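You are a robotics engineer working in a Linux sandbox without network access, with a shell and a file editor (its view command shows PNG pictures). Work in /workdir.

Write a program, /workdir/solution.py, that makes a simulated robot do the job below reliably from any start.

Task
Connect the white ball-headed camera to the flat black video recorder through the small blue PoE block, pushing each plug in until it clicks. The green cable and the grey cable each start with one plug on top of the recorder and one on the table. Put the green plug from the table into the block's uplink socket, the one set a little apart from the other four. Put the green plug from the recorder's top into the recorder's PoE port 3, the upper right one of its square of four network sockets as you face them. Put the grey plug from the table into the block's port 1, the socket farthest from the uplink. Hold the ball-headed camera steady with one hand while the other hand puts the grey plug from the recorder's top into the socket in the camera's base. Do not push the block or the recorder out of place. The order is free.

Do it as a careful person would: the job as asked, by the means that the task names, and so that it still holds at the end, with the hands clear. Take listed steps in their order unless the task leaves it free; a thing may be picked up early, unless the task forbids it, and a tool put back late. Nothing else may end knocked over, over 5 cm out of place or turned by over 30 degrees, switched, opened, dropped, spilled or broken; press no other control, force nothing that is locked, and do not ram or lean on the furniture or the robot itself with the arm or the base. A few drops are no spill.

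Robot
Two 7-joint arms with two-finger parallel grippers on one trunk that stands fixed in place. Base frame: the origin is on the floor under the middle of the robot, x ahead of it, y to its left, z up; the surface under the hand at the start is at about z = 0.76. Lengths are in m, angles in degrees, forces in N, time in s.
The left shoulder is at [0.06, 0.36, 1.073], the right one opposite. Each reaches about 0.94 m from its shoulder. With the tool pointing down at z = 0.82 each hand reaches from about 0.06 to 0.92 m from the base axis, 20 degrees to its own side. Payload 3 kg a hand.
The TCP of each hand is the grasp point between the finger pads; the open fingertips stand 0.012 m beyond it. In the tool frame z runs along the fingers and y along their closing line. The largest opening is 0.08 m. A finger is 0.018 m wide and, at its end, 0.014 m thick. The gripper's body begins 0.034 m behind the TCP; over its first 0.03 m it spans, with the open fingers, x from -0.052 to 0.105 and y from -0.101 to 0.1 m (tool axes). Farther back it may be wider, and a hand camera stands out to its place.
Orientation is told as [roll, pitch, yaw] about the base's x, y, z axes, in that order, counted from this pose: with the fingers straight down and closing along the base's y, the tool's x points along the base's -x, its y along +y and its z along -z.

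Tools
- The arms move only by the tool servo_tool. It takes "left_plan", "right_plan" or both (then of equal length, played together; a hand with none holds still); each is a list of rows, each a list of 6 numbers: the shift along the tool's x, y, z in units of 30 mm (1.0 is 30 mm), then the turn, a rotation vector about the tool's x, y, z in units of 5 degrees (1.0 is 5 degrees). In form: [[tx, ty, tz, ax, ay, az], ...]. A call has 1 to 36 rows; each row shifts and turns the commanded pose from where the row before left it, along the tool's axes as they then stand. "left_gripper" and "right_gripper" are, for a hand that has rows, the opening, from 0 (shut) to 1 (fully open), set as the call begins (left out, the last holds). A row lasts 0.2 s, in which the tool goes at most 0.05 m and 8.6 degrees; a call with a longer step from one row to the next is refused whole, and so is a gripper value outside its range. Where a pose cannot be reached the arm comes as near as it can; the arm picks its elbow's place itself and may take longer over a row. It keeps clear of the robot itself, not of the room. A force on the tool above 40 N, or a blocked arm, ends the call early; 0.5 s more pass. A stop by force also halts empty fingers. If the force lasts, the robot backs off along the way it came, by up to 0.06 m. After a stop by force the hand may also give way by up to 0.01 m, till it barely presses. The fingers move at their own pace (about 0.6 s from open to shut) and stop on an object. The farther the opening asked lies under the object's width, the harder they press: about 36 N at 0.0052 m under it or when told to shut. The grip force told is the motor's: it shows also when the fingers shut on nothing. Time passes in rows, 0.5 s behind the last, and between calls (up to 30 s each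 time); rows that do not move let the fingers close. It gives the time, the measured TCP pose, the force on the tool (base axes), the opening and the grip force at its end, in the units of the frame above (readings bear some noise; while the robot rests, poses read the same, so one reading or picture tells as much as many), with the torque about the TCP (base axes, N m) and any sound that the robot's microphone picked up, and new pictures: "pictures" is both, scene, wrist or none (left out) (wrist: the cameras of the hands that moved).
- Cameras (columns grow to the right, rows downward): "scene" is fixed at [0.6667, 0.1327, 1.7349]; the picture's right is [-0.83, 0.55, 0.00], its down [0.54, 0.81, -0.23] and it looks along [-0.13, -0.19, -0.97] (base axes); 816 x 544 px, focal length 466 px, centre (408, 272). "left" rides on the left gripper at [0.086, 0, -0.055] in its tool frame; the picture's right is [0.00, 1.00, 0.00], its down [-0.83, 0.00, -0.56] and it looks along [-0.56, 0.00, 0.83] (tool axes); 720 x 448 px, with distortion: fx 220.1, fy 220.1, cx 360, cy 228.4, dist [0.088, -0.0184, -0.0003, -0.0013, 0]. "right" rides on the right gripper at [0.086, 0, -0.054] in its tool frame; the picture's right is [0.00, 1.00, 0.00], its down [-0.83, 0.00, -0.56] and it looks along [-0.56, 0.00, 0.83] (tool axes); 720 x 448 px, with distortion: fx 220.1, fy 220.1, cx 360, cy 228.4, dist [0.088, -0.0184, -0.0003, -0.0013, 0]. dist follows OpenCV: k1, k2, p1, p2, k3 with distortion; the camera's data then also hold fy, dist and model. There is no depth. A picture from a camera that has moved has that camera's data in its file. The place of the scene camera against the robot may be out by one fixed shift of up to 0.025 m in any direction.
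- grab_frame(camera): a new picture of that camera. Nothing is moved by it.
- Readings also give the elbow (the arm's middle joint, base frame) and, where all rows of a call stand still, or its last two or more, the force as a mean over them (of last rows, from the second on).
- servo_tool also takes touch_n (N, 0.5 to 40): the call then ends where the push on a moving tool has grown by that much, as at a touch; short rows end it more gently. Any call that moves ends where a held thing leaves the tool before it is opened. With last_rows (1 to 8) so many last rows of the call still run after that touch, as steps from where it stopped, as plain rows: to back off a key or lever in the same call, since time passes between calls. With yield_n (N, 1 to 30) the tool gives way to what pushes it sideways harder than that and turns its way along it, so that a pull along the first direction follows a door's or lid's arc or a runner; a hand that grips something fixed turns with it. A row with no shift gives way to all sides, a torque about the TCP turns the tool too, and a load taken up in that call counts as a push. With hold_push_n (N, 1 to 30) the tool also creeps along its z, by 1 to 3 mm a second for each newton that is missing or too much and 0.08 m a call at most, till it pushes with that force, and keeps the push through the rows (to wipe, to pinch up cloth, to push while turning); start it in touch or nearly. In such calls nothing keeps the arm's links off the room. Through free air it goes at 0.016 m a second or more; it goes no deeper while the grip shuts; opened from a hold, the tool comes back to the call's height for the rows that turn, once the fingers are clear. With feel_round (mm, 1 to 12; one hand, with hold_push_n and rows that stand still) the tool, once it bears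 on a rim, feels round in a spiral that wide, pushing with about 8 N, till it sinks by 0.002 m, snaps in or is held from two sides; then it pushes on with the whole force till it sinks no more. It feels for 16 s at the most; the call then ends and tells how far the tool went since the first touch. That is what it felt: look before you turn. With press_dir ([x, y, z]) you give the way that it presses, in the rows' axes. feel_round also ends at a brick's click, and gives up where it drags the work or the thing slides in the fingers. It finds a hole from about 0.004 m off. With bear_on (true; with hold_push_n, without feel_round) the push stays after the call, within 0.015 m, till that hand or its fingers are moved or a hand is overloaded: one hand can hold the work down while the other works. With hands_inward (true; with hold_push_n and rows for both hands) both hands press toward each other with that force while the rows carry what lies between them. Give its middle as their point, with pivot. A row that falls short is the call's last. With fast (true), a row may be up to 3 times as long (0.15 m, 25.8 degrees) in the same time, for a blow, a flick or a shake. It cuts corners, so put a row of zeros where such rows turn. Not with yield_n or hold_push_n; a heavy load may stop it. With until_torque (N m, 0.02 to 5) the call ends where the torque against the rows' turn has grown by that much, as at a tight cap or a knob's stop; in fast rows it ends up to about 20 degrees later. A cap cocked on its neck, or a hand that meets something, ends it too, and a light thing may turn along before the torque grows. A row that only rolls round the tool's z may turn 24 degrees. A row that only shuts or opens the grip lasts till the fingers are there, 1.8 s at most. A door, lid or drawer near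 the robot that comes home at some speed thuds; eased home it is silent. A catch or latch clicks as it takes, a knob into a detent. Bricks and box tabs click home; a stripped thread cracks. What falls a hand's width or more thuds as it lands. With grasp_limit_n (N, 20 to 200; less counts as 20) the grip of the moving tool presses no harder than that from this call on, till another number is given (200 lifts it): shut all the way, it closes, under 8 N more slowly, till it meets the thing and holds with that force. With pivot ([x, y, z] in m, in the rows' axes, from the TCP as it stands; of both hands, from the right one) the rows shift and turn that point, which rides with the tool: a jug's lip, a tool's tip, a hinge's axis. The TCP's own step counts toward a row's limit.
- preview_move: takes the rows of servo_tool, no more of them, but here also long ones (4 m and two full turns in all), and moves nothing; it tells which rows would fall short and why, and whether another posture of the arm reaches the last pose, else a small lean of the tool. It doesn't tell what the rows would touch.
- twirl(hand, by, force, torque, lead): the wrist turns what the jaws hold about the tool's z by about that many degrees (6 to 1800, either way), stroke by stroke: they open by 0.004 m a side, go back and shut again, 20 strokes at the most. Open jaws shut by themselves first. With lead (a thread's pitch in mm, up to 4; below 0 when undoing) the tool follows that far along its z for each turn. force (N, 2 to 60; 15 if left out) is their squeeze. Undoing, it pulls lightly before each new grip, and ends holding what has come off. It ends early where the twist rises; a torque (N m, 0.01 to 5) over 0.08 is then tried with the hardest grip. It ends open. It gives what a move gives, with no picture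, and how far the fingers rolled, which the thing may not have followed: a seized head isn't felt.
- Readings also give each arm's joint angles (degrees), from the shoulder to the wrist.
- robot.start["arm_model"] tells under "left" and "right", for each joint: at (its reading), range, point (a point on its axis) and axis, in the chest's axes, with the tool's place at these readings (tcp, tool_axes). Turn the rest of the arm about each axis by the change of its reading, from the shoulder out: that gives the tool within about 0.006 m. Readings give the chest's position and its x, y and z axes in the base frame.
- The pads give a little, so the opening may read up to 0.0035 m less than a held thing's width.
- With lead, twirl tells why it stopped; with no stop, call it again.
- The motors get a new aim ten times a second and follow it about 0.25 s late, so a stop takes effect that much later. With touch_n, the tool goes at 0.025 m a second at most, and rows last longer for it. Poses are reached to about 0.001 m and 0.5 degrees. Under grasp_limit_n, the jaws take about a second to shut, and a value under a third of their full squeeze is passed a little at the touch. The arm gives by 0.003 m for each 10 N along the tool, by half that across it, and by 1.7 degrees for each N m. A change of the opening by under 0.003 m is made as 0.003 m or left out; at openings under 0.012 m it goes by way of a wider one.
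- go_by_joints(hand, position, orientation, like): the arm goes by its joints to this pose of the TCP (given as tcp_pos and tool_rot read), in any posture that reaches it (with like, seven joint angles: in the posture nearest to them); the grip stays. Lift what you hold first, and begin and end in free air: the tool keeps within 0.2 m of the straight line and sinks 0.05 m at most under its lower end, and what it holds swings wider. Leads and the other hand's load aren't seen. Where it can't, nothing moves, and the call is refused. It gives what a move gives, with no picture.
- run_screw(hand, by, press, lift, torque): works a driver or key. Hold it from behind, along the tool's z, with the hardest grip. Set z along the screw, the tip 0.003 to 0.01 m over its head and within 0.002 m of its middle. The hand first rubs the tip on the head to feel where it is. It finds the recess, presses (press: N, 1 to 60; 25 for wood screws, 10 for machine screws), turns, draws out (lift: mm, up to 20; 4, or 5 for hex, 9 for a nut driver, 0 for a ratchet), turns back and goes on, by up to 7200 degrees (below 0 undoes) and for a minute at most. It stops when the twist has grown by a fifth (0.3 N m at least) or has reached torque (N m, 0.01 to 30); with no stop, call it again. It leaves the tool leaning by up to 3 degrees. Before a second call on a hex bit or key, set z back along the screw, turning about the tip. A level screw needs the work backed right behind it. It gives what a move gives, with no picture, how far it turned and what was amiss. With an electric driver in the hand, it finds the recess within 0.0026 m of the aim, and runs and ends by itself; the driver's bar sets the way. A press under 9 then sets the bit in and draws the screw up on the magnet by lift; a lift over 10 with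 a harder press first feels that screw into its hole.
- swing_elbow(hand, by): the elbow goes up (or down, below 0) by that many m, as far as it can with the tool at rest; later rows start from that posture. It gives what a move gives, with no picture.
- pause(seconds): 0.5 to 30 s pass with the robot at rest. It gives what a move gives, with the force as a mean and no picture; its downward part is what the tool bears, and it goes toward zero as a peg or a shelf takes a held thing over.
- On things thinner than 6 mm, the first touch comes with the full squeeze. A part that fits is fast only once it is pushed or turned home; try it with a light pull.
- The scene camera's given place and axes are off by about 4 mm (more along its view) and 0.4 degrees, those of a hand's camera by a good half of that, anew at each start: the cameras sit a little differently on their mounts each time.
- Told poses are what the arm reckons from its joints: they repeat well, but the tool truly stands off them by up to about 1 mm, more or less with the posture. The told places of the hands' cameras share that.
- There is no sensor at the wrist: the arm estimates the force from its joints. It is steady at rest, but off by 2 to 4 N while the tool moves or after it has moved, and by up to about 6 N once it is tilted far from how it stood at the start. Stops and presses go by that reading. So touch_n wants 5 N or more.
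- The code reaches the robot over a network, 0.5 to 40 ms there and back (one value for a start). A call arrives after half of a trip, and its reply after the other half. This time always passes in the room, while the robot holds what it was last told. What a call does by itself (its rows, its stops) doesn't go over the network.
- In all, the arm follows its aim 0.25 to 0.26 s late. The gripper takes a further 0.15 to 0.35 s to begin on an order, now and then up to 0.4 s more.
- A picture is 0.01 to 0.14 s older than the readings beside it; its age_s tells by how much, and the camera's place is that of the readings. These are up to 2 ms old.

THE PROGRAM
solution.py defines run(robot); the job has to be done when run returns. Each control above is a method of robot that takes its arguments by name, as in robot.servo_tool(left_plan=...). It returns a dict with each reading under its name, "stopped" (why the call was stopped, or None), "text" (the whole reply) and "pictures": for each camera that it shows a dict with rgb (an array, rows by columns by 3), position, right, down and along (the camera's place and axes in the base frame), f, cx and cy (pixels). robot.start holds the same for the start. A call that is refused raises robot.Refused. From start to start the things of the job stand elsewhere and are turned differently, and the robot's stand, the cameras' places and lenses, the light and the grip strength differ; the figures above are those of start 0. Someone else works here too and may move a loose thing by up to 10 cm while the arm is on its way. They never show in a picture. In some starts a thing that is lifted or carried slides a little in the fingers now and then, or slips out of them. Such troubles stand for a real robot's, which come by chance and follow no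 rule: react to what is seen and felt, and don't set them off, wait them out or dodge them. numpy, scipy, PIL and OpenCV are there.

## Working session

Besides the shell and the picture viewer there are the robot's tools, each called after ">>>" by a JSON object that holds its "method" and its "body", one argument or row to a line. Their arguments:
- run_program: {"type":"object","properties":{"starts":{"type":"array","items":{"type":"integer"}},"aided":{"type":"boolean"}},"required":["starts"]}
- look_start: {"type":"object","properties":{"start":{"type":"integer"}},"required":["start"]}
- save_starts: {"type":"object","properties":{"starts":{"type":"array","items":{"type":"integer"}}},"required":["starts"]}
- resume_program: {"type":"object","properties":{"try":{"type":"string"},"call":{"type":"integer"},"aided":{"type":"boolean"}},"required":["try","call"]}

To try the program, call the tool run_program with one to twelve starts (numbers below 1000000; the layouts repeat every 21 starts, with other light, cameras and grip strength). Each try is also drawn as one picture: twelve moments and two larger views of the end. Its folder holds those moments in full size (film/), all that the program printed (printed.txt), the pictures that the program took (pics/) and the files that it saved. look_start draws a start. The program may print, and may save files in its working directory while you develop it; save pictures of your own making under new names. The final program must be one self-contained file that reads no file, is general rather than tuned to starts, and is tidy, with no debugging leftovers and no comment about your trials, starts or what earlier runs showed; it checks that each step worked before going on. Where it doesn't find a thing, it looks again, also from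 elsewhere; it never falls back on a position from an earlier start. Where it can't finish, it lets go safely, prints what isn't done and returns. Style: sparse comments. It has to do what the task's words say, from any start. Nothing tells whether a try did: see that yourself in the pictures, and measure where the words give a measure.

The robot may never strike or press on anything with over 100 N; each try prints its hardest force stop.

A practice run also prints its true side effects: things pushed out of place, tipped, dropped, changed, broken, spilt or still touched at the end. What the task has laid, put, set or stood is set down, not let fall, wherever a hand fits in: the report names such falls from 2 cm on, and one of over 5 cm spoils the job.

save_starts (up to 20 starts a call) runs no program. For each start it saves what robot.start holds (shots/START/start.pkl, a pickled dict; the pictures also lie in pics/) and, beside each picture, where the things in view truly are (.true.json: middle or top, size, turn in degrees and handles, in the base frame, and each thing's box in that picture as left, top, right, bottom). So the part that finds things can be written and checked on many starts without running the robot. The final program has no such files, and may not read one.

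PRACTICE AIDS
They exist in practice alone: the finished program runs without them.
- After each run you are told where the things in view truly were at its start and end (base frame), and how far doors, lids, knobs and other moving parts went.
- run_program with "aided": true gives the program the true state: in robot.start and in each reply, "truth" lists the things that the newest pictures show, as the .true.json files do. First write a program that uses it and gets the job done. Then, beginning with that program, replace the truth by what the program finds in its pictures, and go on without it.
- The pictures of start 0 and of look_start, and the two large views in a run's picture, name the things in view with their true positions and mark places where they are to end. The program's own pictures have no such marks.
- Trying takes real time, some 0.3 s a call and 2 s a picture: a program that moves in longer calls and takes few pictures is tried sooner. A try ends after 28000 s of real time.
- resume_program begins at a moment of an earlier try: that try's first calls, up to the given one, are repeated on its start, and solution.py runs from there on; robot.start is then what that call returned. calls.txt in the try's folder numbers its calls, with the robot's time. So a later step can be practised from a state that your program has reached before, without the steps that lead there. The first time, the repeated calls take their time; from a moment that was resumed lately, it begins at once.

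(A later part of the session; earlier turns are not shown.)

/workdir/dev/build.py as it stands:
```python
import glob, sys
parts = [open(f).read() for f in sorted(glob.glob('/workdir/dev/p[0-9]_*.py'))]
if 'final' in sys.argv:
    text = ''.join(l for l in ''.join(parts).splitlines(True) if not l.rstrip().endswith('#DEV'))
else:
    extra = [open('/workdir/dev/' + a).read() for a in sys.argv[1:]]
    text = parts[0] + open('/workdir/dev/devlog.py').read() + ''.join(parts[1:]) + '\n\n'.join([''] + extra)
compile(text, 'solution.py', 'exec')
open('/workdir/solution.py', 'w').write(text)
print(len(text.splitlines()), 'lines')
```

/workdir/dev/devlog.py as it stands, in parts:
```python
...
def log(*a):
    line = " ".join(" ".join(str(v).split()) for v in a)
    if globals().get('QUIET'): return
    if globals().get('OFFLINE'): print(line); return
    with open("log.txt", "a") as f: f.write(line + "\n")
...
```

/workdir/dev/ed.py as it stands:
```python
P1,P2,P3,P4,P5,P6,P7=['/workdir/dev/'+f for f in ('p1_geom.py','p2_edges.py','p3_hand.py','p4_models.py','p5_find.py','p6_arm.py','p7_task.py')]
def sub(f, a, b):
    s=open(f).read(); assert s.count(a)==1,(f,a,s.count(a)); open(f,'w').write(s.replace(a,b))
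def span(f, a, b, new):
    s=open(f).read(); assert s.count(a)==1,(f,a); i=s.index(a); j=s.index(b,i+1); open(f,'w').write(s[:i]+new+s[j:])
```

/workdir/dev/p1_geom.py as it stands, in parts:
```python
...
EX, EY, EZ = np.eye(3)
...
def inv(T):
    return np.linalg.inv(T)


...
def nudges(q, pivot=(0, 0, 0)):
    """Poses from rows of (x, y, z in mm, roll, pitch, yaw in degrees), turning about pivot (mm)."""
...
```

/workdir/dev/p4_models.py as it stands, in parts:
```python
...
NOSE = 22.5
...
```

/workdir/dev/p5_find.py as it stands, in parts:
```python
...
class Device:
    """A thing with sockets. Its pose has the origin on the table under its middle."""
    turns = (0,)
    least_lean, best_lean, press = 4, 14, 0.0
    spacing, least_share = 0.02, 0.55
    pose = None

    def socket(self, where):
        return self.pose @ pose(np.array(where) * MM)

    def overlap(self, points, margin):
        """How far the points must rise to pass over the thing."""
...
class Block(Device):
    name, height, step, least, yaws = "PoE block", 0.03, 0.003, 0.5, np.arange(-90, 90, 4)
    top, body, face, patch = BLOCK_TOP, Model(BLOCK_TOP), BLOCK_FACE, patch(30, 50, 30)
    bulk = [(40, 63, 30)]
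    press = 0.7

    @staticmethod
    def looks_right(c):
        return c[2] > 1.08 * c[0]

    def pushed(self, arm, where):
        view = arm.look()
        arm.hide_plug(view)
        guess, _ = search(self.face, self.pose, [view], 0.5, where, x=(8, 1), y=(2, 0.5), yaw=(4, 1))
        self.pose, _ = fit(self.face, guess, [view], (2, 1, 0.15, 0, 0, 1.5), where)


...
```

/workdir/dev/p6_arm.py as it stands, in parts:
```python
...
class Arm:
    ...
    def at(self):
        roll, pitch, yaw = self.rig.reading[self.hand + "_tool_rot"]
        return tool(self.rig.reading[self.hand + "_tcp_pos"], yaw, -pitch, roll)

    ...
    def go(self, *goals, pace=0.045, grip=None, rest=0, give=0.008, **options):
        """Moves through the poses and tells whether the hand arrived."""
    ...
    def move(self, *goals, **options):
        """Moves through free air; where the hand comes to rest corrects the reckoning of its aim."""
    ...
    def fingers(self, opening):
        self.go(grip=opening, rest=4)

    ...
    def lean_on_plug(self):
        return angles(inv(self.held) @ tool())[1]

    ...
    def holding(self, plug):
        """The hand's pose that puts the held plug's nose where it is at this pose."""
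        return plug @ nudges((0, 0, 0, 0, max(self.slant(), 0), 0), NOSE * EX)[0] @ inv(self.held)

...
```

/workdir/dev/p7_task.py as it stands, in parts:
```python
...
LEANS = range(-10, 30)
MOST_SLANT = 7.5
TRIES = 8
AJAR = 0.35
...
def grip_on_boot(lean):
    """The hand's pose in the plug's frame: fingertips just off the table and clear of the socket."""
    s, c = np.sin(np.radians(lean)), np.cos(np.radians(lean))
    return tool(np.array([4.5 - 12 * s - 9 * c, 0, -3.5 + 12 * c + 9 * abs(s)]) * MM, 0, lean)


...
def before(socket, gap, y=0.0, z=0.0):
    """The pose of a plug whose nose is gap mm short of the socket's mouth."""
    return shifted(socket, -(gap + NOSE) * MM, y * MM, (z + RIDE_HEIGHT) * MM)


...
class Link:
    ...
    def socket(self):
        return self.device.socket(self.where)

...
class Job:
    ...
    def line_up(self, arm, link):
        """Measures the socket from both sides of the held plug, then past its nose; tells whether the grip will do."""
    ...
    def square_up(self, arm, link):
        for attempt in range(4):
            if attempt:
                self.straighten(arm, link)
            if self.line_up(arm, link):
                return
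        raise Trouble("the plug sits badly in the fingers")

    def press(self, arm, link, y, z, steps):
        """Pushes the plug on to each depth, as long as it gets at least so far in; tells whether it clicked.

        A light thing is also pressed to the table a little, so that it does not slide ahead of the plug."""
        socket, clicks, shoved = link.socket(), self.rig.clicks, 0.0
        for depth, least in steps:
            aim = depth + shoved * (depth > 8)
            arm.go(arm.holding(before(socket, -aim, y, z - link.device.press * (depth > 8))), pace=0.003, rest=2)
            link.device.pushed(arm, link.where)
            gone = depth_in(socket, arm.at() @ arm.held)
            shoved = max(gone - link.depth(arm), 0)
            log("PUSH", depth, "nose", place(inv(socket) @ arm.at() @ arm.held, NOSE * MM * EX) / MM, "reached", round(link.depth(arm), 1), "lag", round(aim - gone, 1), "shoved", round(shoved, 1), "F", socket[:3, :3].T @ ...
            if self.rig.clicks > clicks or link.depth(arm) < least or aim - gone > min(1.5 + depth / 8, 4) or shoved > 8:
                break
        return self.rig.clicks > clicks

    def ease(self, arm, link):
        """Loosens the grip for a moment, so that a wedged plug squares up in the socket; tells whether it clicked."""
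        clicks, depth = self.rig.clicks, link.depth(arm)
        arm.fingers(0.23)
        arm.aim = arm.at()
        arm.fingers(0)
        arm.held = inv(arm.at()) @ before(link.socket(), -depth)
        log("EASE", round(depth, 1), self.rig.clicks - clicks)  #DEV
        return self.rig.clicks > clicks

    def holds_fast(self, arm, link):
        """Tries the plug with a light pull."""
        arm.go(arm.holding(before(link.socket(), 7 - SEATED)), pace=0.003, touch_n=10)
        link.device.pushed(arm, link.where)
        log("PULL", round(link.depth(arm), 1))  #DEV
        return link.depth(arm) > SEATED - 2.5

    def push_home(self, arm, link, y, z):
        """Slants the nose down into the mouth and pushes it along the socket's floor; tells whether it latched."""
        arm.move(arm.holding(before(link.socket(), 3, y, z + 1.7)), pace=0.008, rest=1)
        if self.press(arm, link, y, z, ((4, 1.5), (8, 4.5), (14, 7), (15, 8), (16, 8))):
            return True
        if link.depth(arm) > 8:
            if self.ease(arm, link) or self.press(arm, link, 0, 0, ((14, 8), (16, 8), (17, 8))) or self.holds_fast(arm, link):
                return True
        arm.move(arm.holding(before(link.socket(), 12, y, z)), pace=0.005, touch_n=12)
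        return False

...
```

```bash
cd /workdir; grep -H "^PULL" runs/*/log.txt | cut -c1-100; cat dev/devlog.py; sed -n 110,160p runs/037_start113/log.txt | cut -c1-200
```

```text
runs/034_start126/log.txt:PULL 5.8
runs/035_start113/log.txt:PULL 13.6
runs/037_start113/log.txt:PULL 13.8
import json as _json
np.set_printoptions(suppress=True, precision=2, linewidth=250)
_LOG = []
def show(T):
    return None if T is None else np.r_[T[:3, 3] / MM, angles(T)]
def log(*a):
    line = " ".join(" ".join(str(v).split()) for v in a)
    if globals().get('QUIET'): return
    if globals().get('OFFLINE'): print(line); return
    with open("log.txt", "a") as f: f.write(line + "\n")
_N = [0]
def dump(arm, picture):
    import pickle
    _N[0] += 1
    p = picture["pictures"][arm.hand]
    T = {t["name"]: t for t in picture.get("truth", [])}
    cv2.imwrite(f"v{_N[0]:03d}.png", p["rgb"][:, :, ::-1])
    pickle.dump(({k: v for k, v in p.items() if k != "rgb"}, arm.hand, arm.width(), arm.held, arm.at(), arm.eye.seat, T), open(f"v{_N[0]:03d}.pkl", "wb"))
    c = arm.at()[:3, 3]
    near = [(n.replace("network ", "").replace("turret ", ""), [round(1000 * x) for x in t["centre"]], round(t["yaw"] + 90), t["tilt"]) for n, t in T.items()
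            if "yaw" in t and n.endswith(("plug", "port")) and np.linalg.norm(np.array(t["centre"]) - c) < 0.085]
    log("PIC", _N[0], arm.hand, near or "")


grip 4 4.8 4.9 -1.9 7.2
go left 110.3 [796.27 248.7 780.84 0.17 4.01 0.05] err [ 0.23 -0.2 0.06] 0.2 F [0.6 1.5 1.4] 0.0123 29.7    
PIC 21 left [('second grey plug', [803, 249, 769], 0, 100), ('first poe block port', [844, 249, 774], 0, 90)]
held [ 0. 0.04 0.04 0.01 0.18 -0. ] nose [0. 0.04 0.11] 0.75 0.83
track PoE block [834.77 248.86 773.88 0.16 -0.03 0.17] 0.78 3 0.56
centre [-0.3 0.16] 0.88
grip 4 5.0 4.9 -2.0 8.1
go left 111.9 [804.64 248.54 782.42 0.15 3.97 0.18] err [-0.44 0.56 0.08] 0.2 F [0.3 2.6 0.8] 0.0123 29.7    
go left 113.6 [811.64 248.56 780.71 0.15 3.97 0.18] err [0.56 0.14 0.59] 0.3 F [0.2 2.3 1.6] 0.0123 29.9    
PIC 22 left [('second grey plug', [818, 249, 770], 0, 100), ('first poe block port', [844, 249, 774], 0, 90), ('poe block power plug', [891, 275, 776], -90, 90)]
PUSH 4 nose [ 4.6 0.19 -0.5 ] reached 4.4 lag -0.6 shoved 0.2 F [0.21 2.3 1.59] 0
go left 115.2 [815.64 248.57 780.71 0.15 3.97 0.18] err [-0.34 -0.17 0.69] 0.3 F [-2.3 1.4 3.5] 0.0123 30.2    
PIC 23 left [('second grey plug', [822, 249, 770], 0, 100), ('first poe block port', [844, 249, 774], 0, 90), ('poe block power plug', [891, 275, 776], -90, 90)]
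PUSH 8 nose [ 7.7 -0.11 -0.4 ] reached 7.8 lag 0.3 shoved 0 F [-2.3 1.42 3.49] 0
go left 117.0 [821.64 248.59 780.01 0.15 3.97 0.18] err [-0.54 -0.09 1.79] 0.3 F [-3.2 0.7 5.4] 0.0123 29.8    
PIC 24 left [('second grey plug', [827, 249, 770], 0, 100), ('first poe block port', [847, 249, 774], -2, 90), ('poe block power plug', [895, 274, 776], 268, 90)]
PUSH 14 nose [13.5 -0.03 0. ] reached 10.1 lag 0.5 shoved 3.3 F [-3.2 0.72 5.4 ] 0
go left 118.5 [825.98 248.61 780.01 0.15 3.97 0.18] err [-1.28 -0.11 1.89] 0.2 F [-4.6 0.9 6.3] 0.0123 29.7    
PIC 25 left [('second grey plug', [831, 249, 770], 0, 100), ('first poe block port', [849, 249, 774], -3, 90), ('poe block power plug', [898, 273, 776], 267, 90)]
PUSH 15 nose [17.08 -0.06 0.06] reached 11.5 lag 1.3 shoved 5.6 F [-4.6 0.93 6.29] 0
go left 119.9 [829.22 248.61 780. 0.15 3.97 0.18] err [-0.22 0.09 2.1 ] 0.1 F [-3.8 1. 5.9] 0.0123 30.0    
PIC 26 left [('second grey plug', [835, 249, 770], 0, 99), ('first poe block port', [852, 249, 774], -5, 90), ('poe block power plug', [902, 271, 776], 265, 90)]
PUSH 16 nose [21.35 0.1 0.16] reached 12.2 lag 0.2 shoved 9.1 F [-3.8 1.03 5.89] 0
go left 122.1 [829.23 248.63 780.02 0.19 3.95 0.14] err [-0.43 0.07 2.18] 0.1 F [0.6 1. 1.5] 0.0183 0.2    
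go left 123.8 [828.8 248.7 782.2 0.2 3.9 0.1] err [0. 0. 0.] 0.1 F [0.5 1.3 1.7] 0.0123 29.9    
EASE 12.2 0
go left 125.1 [830.53 248.57 781.42 0.2 3.97 0.09] err [-0.13 0.13 0.58] 0.1 F [-5.5 2.2 7.3] 0.0123 29.7    
PIC 27 left [('second grey plug', [836, 249, 772], 0, 95), ('first poe block port', [853, 248, 774], -5, 90), ('poe block power plug', [902, 271, 776], 265, 90)]
PUSH 14 nose [13.85 0.07 -1.35] reached 13.6 lag 0.1 shoved 0.3 F [-5.66 1.8 7.29] 0
go left 126.5 [832.79 248.4 781.42 0.2 3.97 0.09] err [-0.39 0.2 0.78] 0.1 F [-7.2 1.7 7.9] 0.0123 30.0    
PIC 28 left [('second grey plug', [838, 248, 771], 0, 95), ('first poe block port', [855, 248, 774], -5, 90), ('poe block power plug', [905, 271, 776], 265, 90)]
PUSH 16 nose [15.85 0.12 -1.15] reached 13.2 lag 0.4 shoved 2.7 F [-7.31 1.18 7.89] 0
go left 127.9 [836.18 248.15 781.41 0.2 3.97 0.09] err [ 0.02 -0.15 0.49] 0.1 F [-6.6 1.8 7.1] 0.0123 29.7    
PIC 29 left [('second grey plug', [842, 248, 771], 0, 95), ('first poe block port', [859, 248, 774], -5, 90), ('poe block power plug', [908, 270, 776], 265, 90)]
PUSH 17 nose [19.69 -0.19 -1.45] reached 13.7 lag -0.0 shoved 6.0 F [-6.72 1.32 7.09] 0
go left 129.6 [828.49 248.53 782.17 0.01 3.97 0.09] err [ 3.21 -0.13 -1.07] 0.2 F [-0.9 1.4 2.7] 0.0123 29.8 stopped in row 5 (left hand): the force on the tool changed by as much as was asked; the co
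PIC 30 left [('second grey plug', [837, 248, 771], 0, 96), ('first poe block port', [854, 248, 774], -2, 90), ('poe block power plug', [902, 273, 776], 268, 90)]
PULL 13.8
go left 131.5 [820.5 246.76 782.26 4.67 3.98 0.09] err [ 0.5 -0.26 -0.86] 0.1 F [1.6 1.2 3.2] 0.0123 30.2    
go left 133.2 [820.53 246.73 782.29 4.71 4.01 0.06] err [ 0.27 -0.23 -0.99] 0.1 F [0.5 1.3 1. ] 0.0243 0.1    
go left 134.7 [820.53 246.73 832.29 4.71 4.01 0.06] err [ 0.37 -0.13 -0.99] 0.1 F [ 0. 0.9 -0.4] 0.0243 0.0    
go left 139.4 [ 450. 420. 1000. 0. -0. 0.] err [ 0.5 -1.4 0.4] 0.3 F [ 1.4 1.6 -0.9] 0.0243 0.0    
go right 140.6 [ 450. -420. 1000. 0. -0. 0.] err [ 0.5 -0.2 0. ] 0.2 F [0.4 0.9 1.6] 0.08 0.0    
go left 144.9 [ 620. 210. 1000. 0. -8. 0.] err [ 0.4 -1. -0.8] 0.5 F [-0.5 0.5 0.9] 0.0797 0.0    
go right 148.2 [ 620. -210. 1000. 0. -8. 0.] err [ 0.4 0. -0.3] 0.2 F [-1.5 -0.4 1.1] 0.08 0.1    
PIC 31 left 
PIC 32 right 
find PoE block [876.79 203.34 759.93 0.25 0. 0. ] 0.89
find recorder [ 807.31 -321.82 760.21 35.43 0. 0. ] 0.64
find camera [626.84 -18.49 760.16 -72.9 -0. -0. ] 0.78
plug green [828.88 159.84 764.99 5.21 -0. -0. ] 0.78
```

```bash
cd /workdir; grep -n "PULL" -B22 -A8 runs/035_start113/log.txt | cut -c1-190 | grep -v "^.*go right"; ls runs/035_start113 | head -5; grep -n "PIC" runs/035_start113/log.txt | tail -3 | cut -c1-200; cat runs/035_start113/printed.txt | head
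```

```text
146-PIC 28 left [('second grey plug', [817, 249, 770], 0, 100), ('first poe block port', [841, 249, 774], -1, 90), ('poe block power plug', [889, 275, 776], 269, 90)]
147-PUSH 8 nose [ 7.43 -0.17 -0.59] reached 6.8 lag 0.6 shoved 0.7 F [-2.3 2.3 0.99] 0
148-go left 129.4 [818.64 248.7 780.64 -0.06 4.02 0.4 ] err [-0.34 0.3 1.56] 0.2 F [-3.5 3.2 2.9] 0.0123 30.5    
149-PIC 29 left [('second grey plug', [824, 249, 770], 0, 100), ('first poe block port', [845, 249, 774], -3, 90), ('poe block power plug', [893, 273, 776], 267, 90)]
150-PUSH 14 nose [14.33 0.23 -0.3 ] reached 9.7 lag 0.3 shoved 4.6 F [-3.51 3.2 2.89] 0
151-go left 130.9 [823.6 248.69 780.64 -0.06 4.02 0.4 ] err [-0.3 -0.09 1.66] 0.2 F [-3.6 4.3 3.6] 0.0123 30.0    
152-PIC 30 left [('second grey plug', [829, 249, 770], 0, 100), ('first poe block port', [849, 249, 774], -5, 90), ('poe block power plug', [898, 271, 776], 265, 90)]
153-PUSH 15 nose [19.32 -0.16 -0.24] reached 10.8 lag 0.3 shoved 8.5 F [-3.61 4.31 3.58] 0
154-go left 133.1 [823.6 248.71 780.62 -0.08 4.05 0.42] err [-0.4 -0.11 1.78] 0.2 F [-0.1 2.9 1.1] 0.0183 0.1    
155-go left 134.6 [823.6 248.71 780.62 -0.08 4.05 0.42] err [-0.4 -0.01 1.78] 0.2 F [-0.3 3. 1.1] 0.0123 30.2    
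156-EASE 10.8 0
157-go left 135.9 [826.36 248.47 781.69 -0.2 4.02 0.3 ] err [-0.46 0.03 1.01] 0.2 F [-3.4 3.1 3.3] 0.0123 30.1    
158-PIC 31 left [('second grey plug', [831, 249, 771], 0, 96), ('first poe block port', [849, 249, 774], -5, 90), ('poe block power plug', [898, 271, 776], 265, 90)]
159-PUSH 14 nose [13.52 -0. -0.95] reached 13.1 lag 0.5 shoved 0.4 F [-3.62 2.85 3.29] 0
160-go left 137.3 [828.74 248.29 781.69 -0.2 4.02 0.3 ] err [-1.14 0.21 0.61] 0.3 F [-6.4 2.8 2.9] 0.0123 29.9    
161-PIC 32 left [('second grey plug', [833, 249, 771], 0, 96), ('first poe block port', [850, 248, 774], -5, 90), ('poe block power plug', [899, 271, 776], 265, 90)]
162-PUSH 16 nose [15.2 0.05 -1.4 ] reached 14.7 lag 1.2 shoved 0.5 F [-6.59 2.33 2.89] 0
163-go left 138.5 [829.81 248.21 781.69 -0.2 4.02 0.3 ] err [-0.91 -0.01 0.81] 0.3 F [-4.6 3.2 3.2] 0.0123 30.3    
164-PIC 33 left [('second grey plug', [834, 248, 771], 0, 96), ('first poe block port', [851, 248, 774], -5, 90), ('poe block power plug', [900, 271, 776], 265, 90)]
165-PUSH 17 nose [16.54 -0.18 -1.15] reached 14.2 lag 0.9 shoved 2.4 F [-4.82 2.87 3.19] 0
166-go left 140.1 [820.72 248.4 782.55 -0.13 4.02 0.3 ] err [ 0.38 -0.4 -0.05] 0.3 F [ 1.1 3.1 -0.5] 0.0123 29.7    
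167-PIC 34 left [('second grey plug', [826, 248, 771], 0, 96), ('first poe block port', [844, 248, 774], -1, 90), ('poe block power plug', [891, 274, 776], 269, 90)]
168:PULL 13.6
169-go left 141.9 [820.76 248.41 782.53 -0.08 4.05 0.32] err [ 0.34 -0.31 -0.03] 0.3 F [ 0.6 3.3 -0.7] 0.0243 0.0  snap  
170-go left 143.6 [820.76 248.41 832.53 -0.08 4.05 0.32] err [0.44 0.19 0.07] 0.2 F [ 0.1 2.8 -0.7] 0.0243 0.1    
171-go left 148.3 [ 450. 420. 1000. 0. -0. 0.] err [0.1 0.5 0. ] 0.3 F [0.8 2.4 1. ] 0.0243 0.0    
173-go left 153.3 [ 620. 210. 1000. 0. -8. 0.] err [-0.2 0.3 0.6] 0.1 F [ 2.4 0.7 -1.3] 0.0797 0.0    
175-PIC 35 left 
176-PIC 36 right 
calls.txt
film
film.png
log.txt
pics
273:PIC 50 left [('first grey plug', [573, 74, 808], -72, 90), ('camera port', [611, 32, 771], -73, 90)]
276:PIC 51 left [('first grey plug', [621, 88, 808], -72, 90), ('camera port', [611, 32, 771], -72, 90)]
281:PIC 52 left [('first grey plug', [599, 74, 771], -72, 90), ('camera port', [611, 32, 771], -72, 90)]
```

```bash
cd /workdir; python3 - <<'E'
from PIL import Image
ims=[Image.open(f'runs/037_start113/v{n:03d}.png').crop((260,130,460,330)).resize((500,500),Image.LANCZOS) for n in (21,26,27,29,30)]
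W=Image.new('RGB',(1500,1000))
for i,im in enumerate(ims): W.paste(im,(500*(i%3),500*(i//3)))
W.save('/tmp/a.png')
E
```

```text
(no output)
```

View /tmp/a.png

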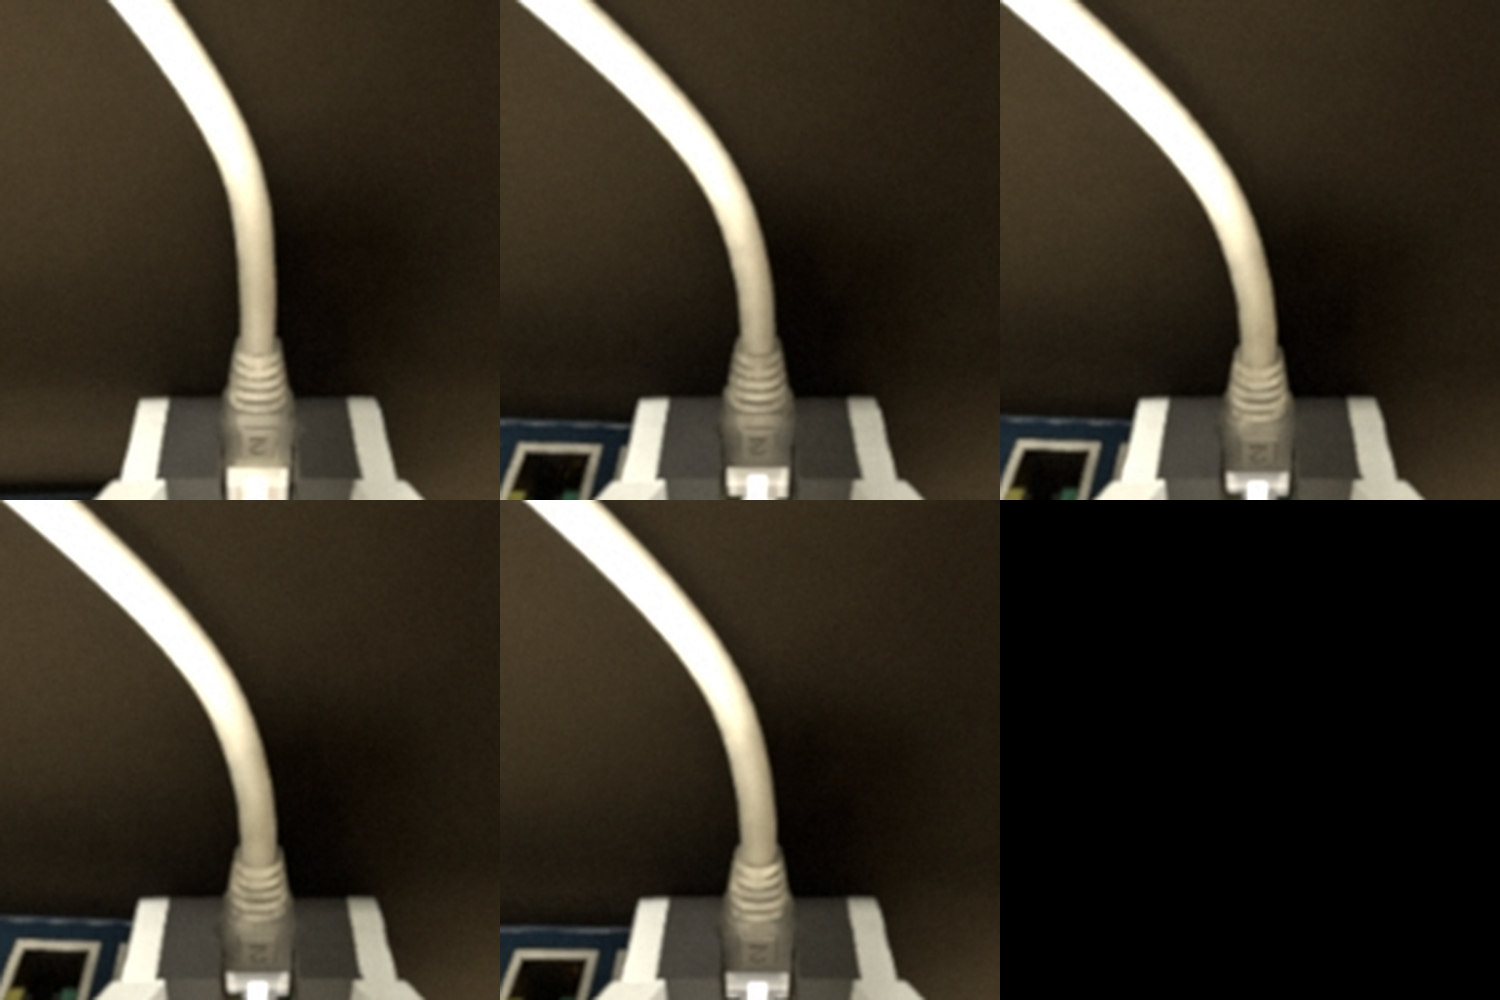

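```bash
cd /workdir; cat > dev/t_pe.py <<'E'
import glob,re,ast,sys,numpy as np
rows=[]
for d in sorted(glob.glob('/workdir/runs/0*')):
    if int(d.split('/')[-1][:3])<int(sys.argv[1]): continue
    try: L=open(d+'/log.txt').read().splitlines()
    except: continue
    slant=None
    for i,l in enumerate(L):
        w=l.split()
        if w[0]=='connect': who=(w[2],w[-3],w[-1]); st=0; first=None
        if w[0]=='STRAIGHTEN': st+=1
        if w[0]=='grip':
            slant=float(w[2]); first=slant if first is None else first
        if w[0]=='PUSH' and w[1]=='4' and slant is not None:
            j=i-1
            while not L[j].startswith('PIC'): j-=1
            try: T=ast.literal_eval(L[j].split(None,3)[3])
            except: continue
            c=[t for t in T if t[0].endswith('plug') and who[0] in t[0] and t[0].startswith('first' if who[1] in('3','camera') else 'second')]
            if not c: continue
            k=i; ok=None
            while k<len(L) and not L[k].startswith(('track','connect','find')):
                if L[k].startswith('PUSH') and L[k].split()[-1]!='0': ok='click'
                if L[k].startswith('EASE'): ok='ease'+L[k].split()[-1]; break
                k+=1
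            rows.append((d.split('/')[-1],who,round(slant-first,1),slant,st,c[0][3]-90,round(c[0][3]-90-max(slant,0),1),ok))
e=np.array([r[6] for r in rows]); print(len(e),np.percentile(e,[0,2,10,50,90,98,100]))
for r in rows:
    if abs(r[6])>=2.5 or r[3]>-2 or str(r[7]).startswith('ease'): print(*r)
E
python3 dev/t_pe.py 27
```

```text
182 [-2.   -1.   -1.    0.    0.    2.38  5.  ]
027_start75 ('green', 'uplink', '27') 4.0 1.9 0 1 -0.9 click
027_start75 ('grey', '1', '23') 3.1 -0.8 0 -1 -1 click
027_start79 ('green', '3', '14') 3.1 -2.6 0 3 3 click
027_start86 ('green', '3', '14') 8.7 3.2 0 4 0.8 click
027_start88 ('green', 'uplink', '29') 0.3 -1.1 0 0 0 None
028_start109 ('green', 'uplink', '29') 0.1 1.9 0 1 -0.9 click
028_start75 ('green', 'uplink', '29') -0.2 -0.1 0 -1 -1 click
028_start75 ('grey', '1', '25') 1.2 3.9 0 3 -0.9 click
028_start88 ('green', 'uplink', '29') 1.1 0.8 0 0 -0.8 click
028_start96 ('green', 'uplink', '29') -0.2 0.3 0 0 -0.3 click
029_start117 ('green', '3', '14') 4.7 -1.5 0 0 0 click
029_start117 ('green', 'uplink', '29') 1.9 4.4 0 4 -0.4 click
034_start117 ('green', 'uplink', '29') 2.3 0.8 0 -1 -1.8 click
034_start121 ('green', 'uplink', '14') 12.2 3.9 0 5 1.1 click
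034_start121 ('green', '3', '14') 3.7 -0.1 0 0 0 click
034_start126 ('grey', 'camera', '20') 0.3 -3.7 0 -1 -1 ease0
034_start126 ('grey', 'camera', '20') 6.2 1.5 0 1 -0.5 click
035_start113 ('grey', '1', '14') 15.8 5.9 0 10 4.1 ease0
035_start120 ('green', 'uplink', '14') 10.2 1.7 1 2 0.3 click
035_start120 ('grey', '1', '14') 9.6 -1.2 1 0 0 click
035_start120 ('green', '3', '14') 6.5 0.7 1 1 0.3 None
035_start120 ('green', '3', '14') 7.5 1.7 1 1 -0.7 None
035_start120 ('green', '3', '14') 7.6 1.8 1 1 -0.8 click
035_start120 ('grey', 'camera', '20') 5.2 -0.5 2 -1 -1 click
036_start127 ('green', '3', '14') 23.2 -1.8 1 0 0 click
037_start113 ('grey', '1', '14') 14.9 5.0 0 10 5.0 ease0
037_start127 ('grey', '1', '14') 15.8 5.8 0 9 3.2 ease1
037_start127 ('grey', 'camera', '20') 6.1 0.5 1 0 -0.5 click
037_start130 ('green', 'uplink', '29') 7.1 6.1 1 6 -0.1 ease1
037_start130 ('grey', 'camera', '20') 5.3 -0.9 1 -1 -1 click
037_start130 ('grey', '1', '25') 1.3 -1.3 0 -1 -1 click
```

```bash
cd /workdir; sed -n 205,227p runs/036_start127/log.txt | cut -c1-190; grep -n "^NOSE\|^PLUG_HEIGHT\|NOSE =" dev/p*.py; grep -H -B1 "^EASE" runs/02[7-9]*/log.txt runs/03*/log.txt | grep EASE | cut -c1-80;  grep -n "EASE" -B14 -A10 runs/034_start126/log.txt | cut -c1-190 
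```

```text
held [ 0. 0.06 -0.02 0.01 -0.05 -0. ] nose [ 0. 0.06 -0.04] 0.78 1.0
go right 205.3 [ 561.58 -309.09 837.88 34.9 15.83 0.22] err [ 0.22 -0.11 0.22] 0.3 F [-0.6 -0.9 -0.4] 0.0126 32.9    
PIC 39 right [('first green plug', [568, -304, 828], 35, 90), ('third poe port', [625, -294, 791], 35, 90)]
held [-0. 0. 0.01 0. -0.03 -0. ] nose [-0. 0. 0.] 0.78 1.0
track recorder [ 618.12 -299.91 791.42 34.84 -0.01 -0.11] 0.67 2 0.48
grip 4 -11.8 3.9 -3.8 26.4
go right 207.7 [ 583.2 -324.17 801.38 34.91 15.8 0.01] err [ 0. 0.17 -0.08] 0.1 F [-2.9 -0.9 0.6] 0.0126 33.0    
PIC 40 right [('first green plug', [589, -319, 791], 35, 90), ('third poe port', [625, -294, 791], 35, 90)]
held [-0. 0.07 0.01 -0.01 0.08 0. ] nose [-0. 0.07 0.04] 0.76 0.88
track recorder [ 618.08 -299.95 791.51 34.88 -0.01 -0.06] 0.68 3 0.46
centre [-0.18 -0.07] 0.67
grip 4 -11.7 3.9 -3.8 26.4
go right 209.2 [ 590.72 -319.29 802.1 34.94 15.72 0.06] err [-0.52 0.09 0.2 ] 0.1 F [-4. -2.2 0.7] 0.0126 33.0    
go right 210.9 [ 596.46 -315.28 800.4 34.94 15.72 0.06] err [ 0.24 0.18 -0.2 ] 0.1 F [-1.2 -0.6 0.9] 0.0126 32.9    
PUSH 4 nose [ 4.31 -0.02 -1.36] reached 4.3 lag -0.3 shoved 0.0 F [-1.33 0.19 0.9 ] 0
go right 212.5 [ 599.75 -313. 800.4 34.94 15.72 0.06] err [-0.25 0.1 -0.2 ] 0.1 F [-2.4 -2.1 0.1] 0.0126 33.2    
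PUSH 8 nose [ 7.87 0.18 -1.36] reached 7.9 lag 0.1 shoved 0.0 F [-3.17 -0.35 0.1 ] 0
go right 214.2 [ 604.67 -309.57 800.4 34.94 15.72 0.06] err [-2.97 -3.23 0.7 ] 0.3 F [-13.5 -8.8 4.9] 0.0126 33.1    
PUSH 14 nose [ 9.68 -1.04 -0.62] reached 9.7 lag 4.3 shoved 0.0 F [-16.11 0.5 4.9 ] 0
go right 217.4 [ 604.69 -309.55 800.36 34.93 15.76 0.05] err [-3.49 -3.65 1.64] 0.3 F [-1.7 -1.2 0.9] 0.0184 0.1    
go right 219.1 [ 604.69 -309.55 800.36 34.93 15.76 0.05] err [-3.49 -3.65 1.64] 0.3 F [-1.7 -1.2 0.9] 0.0 22.8    
TROUBLE the plug slipped out of the fingers
go left 220.3 [ 450. 420. 1000. 0. -0. 0.] err [0.5 0.1 0.4] 0.2 F [-0.5 -1.4 -1.6] 0.0799 0.1    
dev/p4_models.py:5:PLUG_HEIGHT = 0.005
dev/p4_models.py:132:NOSE = 22.5
runs/034_start126/log.txt:EASE 12.3 0
runs/035_start113/log.txt:EASE 10.8 0
runs/037_start113/log.txt:EASE 12.2 0
runs/037_start127/log.txt:EASE 13.0 1
runs/037_start130/log.txt:EASE 15.5 1
308-grip 15 -3.7 4.5 -0.6
309-go right 348.8 [528.58 -29.39 785.35 4.98 18.57 -0.19] err [ 0.52 -0.71 -0.25] 0.1 F [-0.2 0.7 -0.1] 0.0126 27.2    
310-go right 350.5 [535.55 -28.81 783.63 4.98 18.57 -0.19] err [-0.05 -0.19 -0.23] 0.1 F [-0.1 0.2 1.2] 0.0126 28.1    
311-PUSH 4 nose [ 3.97 -0.22 -1.36] reached 4.0 lag 0.0 shoved 0.0 F [-0.09 0.21 1.2 ] 0
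312-go right 352.0 [539.54 -28.48 783.63 4.98 18.57 -0.19] err [-0.04 -0.12 -0.43] 0.1 F [-0.9 1. 0.4] 0.0126 27.9    
313-PUSH 8 nose [ 7.96 -0.15 -1.61] reached 8.0 lag 0.0 shoved 0.0 F [-0.82 1.07 0.4 ] 0
314-go right 353.7 [545.52 -27.99 783.61 4.98 18.57 -0.19] err [-2.92 0.09 -0.51] 0.1 F [-9. 0.9 1.5] 0.0126 27.6    
315-PUSH 14 nose [11.09 0.29 -1.75] reached 11.1 lag 2.9 shoved 0.0 F [-8.9 1.64 1.48] 0
316-go right 354.8 [546.51 -27.9 783.61 4.98 18.57 -0.19] err [-3.11 0.1 -0.71] 0.2 F [-10.8 0.5 1.9] 0.0126 28.1    
317-PUSH 15 nose [11.87 0.38 -2.01] reached 11.9 lag 3.1 shoved 0.0 F [-10.73 1.39 1.88] 0
318-go right 355.9 [547.51 -27.82 783.61 4.98 18.57 -0.19] err [-3.71 0.12 -0.71] 0.4 F [-11. 0. 0.9] 0.0126 27.9    
319-PUSH 16 nose [12.25 0.41 -2.06] reached 12.3 lag 3.7 shoved 0.0 F [-10.96 0.91 0.88] 0
320-go right 357.8 [547.49 -27.81 783.59 4.95 18.6 -0.22] err [ 0.11 0.21 -0.39] 0.3 F [1. 0.3 0.9] 0.0186 0.1    
321-go right 359.5 [547.49 -27.81 783.59 4.95 18.6 -0.22] err [ 0.21 0.21 -0.29] 0.3 F [1. 0.1 0.8] 0.0126 28.0    
322:EASE 12.3 0
323-go right 360.8 [549.44 -27.46 783.3 4.9 18.5 0.1 ] err [-1.44 0.06 0. ] 0.1 F [-1.7 0.3 1. ] 0.0126 27.9    
324-PUSH 14 nose [12.55 0.22 -1.25] reached 12.5 lag 1.5 shoved 0.0 F [-1.67 0.44 1. ] 0
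325-go right 362.1 [551.44 -27.29 783.29 4.9 18.5 0.1 ] err [-2.54 -0.01 0.31] 0.3 F [-4.4 0.3 2.1] 0.0126 28.2    
326-PUSH 16 nose [13.4 0.25 -1.04] reached 13.4 lag 2.6 shoved 0.0 F [-4.36 0.66 2.09] 0
327-go right 363.2 [552.43 -27.21 783.29 4.9 18.5 0.1 ] err [-2.63 0.51 0.21] 0.3 F [-6. -0.1 2.7] 0.0124 27.2    
328-PUSH 17 nose [14.35 0.73 -1.13] reached 14.3 lag 2.7 shoved 0.0 F [-5.99 0.4 2.69] 0
329-go right 365.0 [541.47 -28.12 783.31 4.9 18.5 0.1 ] err [-0.17 0.02 0.29] 0.0 F [2. 0.4 0.4] 0.0124 28.4    
330-PULL 5.8
331-go right 366.7 [523.53 -29.6 783.35 4.9 18.5 0.1 ] err [0.37 0.1 0.15] 0.0 F [4.4 0.8 0.6] 0.0124 28.2    
332-go right 368.6 [515.7 -55.34 821.37 4.9 18.5 0.1 ] err [ 0.4 0.14 -0.17] 0.0 F [ 1.4 3.8 -1.1] 0.0124 27.8    
```

```bash
cd /workdir; python3 - <<'E'
import glob,numpy as np
pen=[];fin=[]
for d in sorted(glob.glob('/workdir/runs/0*')):
    if int(d.split('/')[-1][:3])<27: continue
    try: L=open(d+'/log.txt').read().splitlines()
    except: continue
    last=None
    for l in L:
        w=l.split()
        if w[0]=='connect': who=w[-3]
        if w[0]=='PUSH' and who in('uplink','1'):
            s=float(w[w.index('shoved')+1]); r=float(w[w.index('reached')+1])
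            if w[-1]!='0':
                fin.append(s); pen.append(last[0])
                if s>4: print(d[-13:],who,w[1],last,(s,r))
            last=(s,r)
print(len(fin),np.percentile(fin,[50,75,90,97,100]),np.percentile(pen,[50,75,90,97,100]))
E
```

```text
83 [0.7   1.3   1.7   2.354 3.   ] [0.3   0.95  1.6   1.854 2.2  ]
```

```bash
cd /workdir; python3 - <<'E'
exec(open('/workdir/dev/ed.py').read())
span(P7, '    def ease(self, arm, link):', '    def holds_fast', '''    def ease(self, arm, link):
        """Takes a wedged plug anew, once it has squared up in the socket but for its sag; tells whether it clicked."""
        clicks, depth = self.rig.clicks, link.depth(arm)
        arm.fingers(0.23)
        plug = before(link.socket(), -depth) @ nudges((0, 0, 0, 0, SAG * (self.rig.clicks == clicks), 0), NOSE * EX)[0]
        arm.aim = arm.at()
        arm.go(plug @ grip_on_boot(arm.least_lean + 2), pace=0.004, touch_n=10)
        arm.fingers(0)
        arm.held = inv(arm.at()) @ plug
        log("EASE", round(depth, 1), self.rig.clicks - clicks)  #DEV
        return self.rig.clicks > clicks

''')
span(P7, '        if link.depth(arm) > 8:', '        arm.move(arm.holding(before(link.socket(), 12, y, z))', '''        for _ in range(3):
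            if link.depth(arm) < link.device.wedge_depth:
                break
            if self.ease(arm, link) or self.press(arm, link, 0, 0, ((14, 8), (15, 8), (16, 8))):
                return True
        else:
            if self.holds_fast(arm, link):
                return True
''')
sub(P7, 'or shoved > 8:', 'or shoved > 4.5:')
sub(P7, 'MOST_SLANT = 7.5\n', 'SLANT, MOST_SLANT, SAG = 3.0, 7.5, 4.0\n')
sub(P7, '''            if self.line_up(arm, link):
                return
''', '''            if self.line_up(arm, link) and (attempt or arm.slant() < SLANT):
                return
''')
sub(P5, 'least_lean, best_lean, press = 4, 14, 0.0', 'least_lean, best_lean, press, wedge_depth = 4, 14, 0.0, 11.5')
sub(P5, '    press = 0.7\n', '    press, wedge_depth = 0.7, 8\n')
E
cat > dev/x10.py <<'E'
_holding = Arm.holding
_home = Job.push_home
def _wedged(self, arm, link, y, z):
    if not getattr(link, 'wedged', 0):
        link.wedged = 1
        tilt = min(10, LEANS[-1] + 3 - arm.lean_on_plug()) if link.device is self.block else 7
        nose = nudges((0, 0, 0, 0, -tilt, 0), NOSE * EX)[0]
        arm.held = arm.held @ nose
        log("FAKE", tilt)
    return _home(self, arm, link, y, z)
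Job.push_home = _wedged
E
python3 dev/build.py x10.py
```

```text
1293 lines
```

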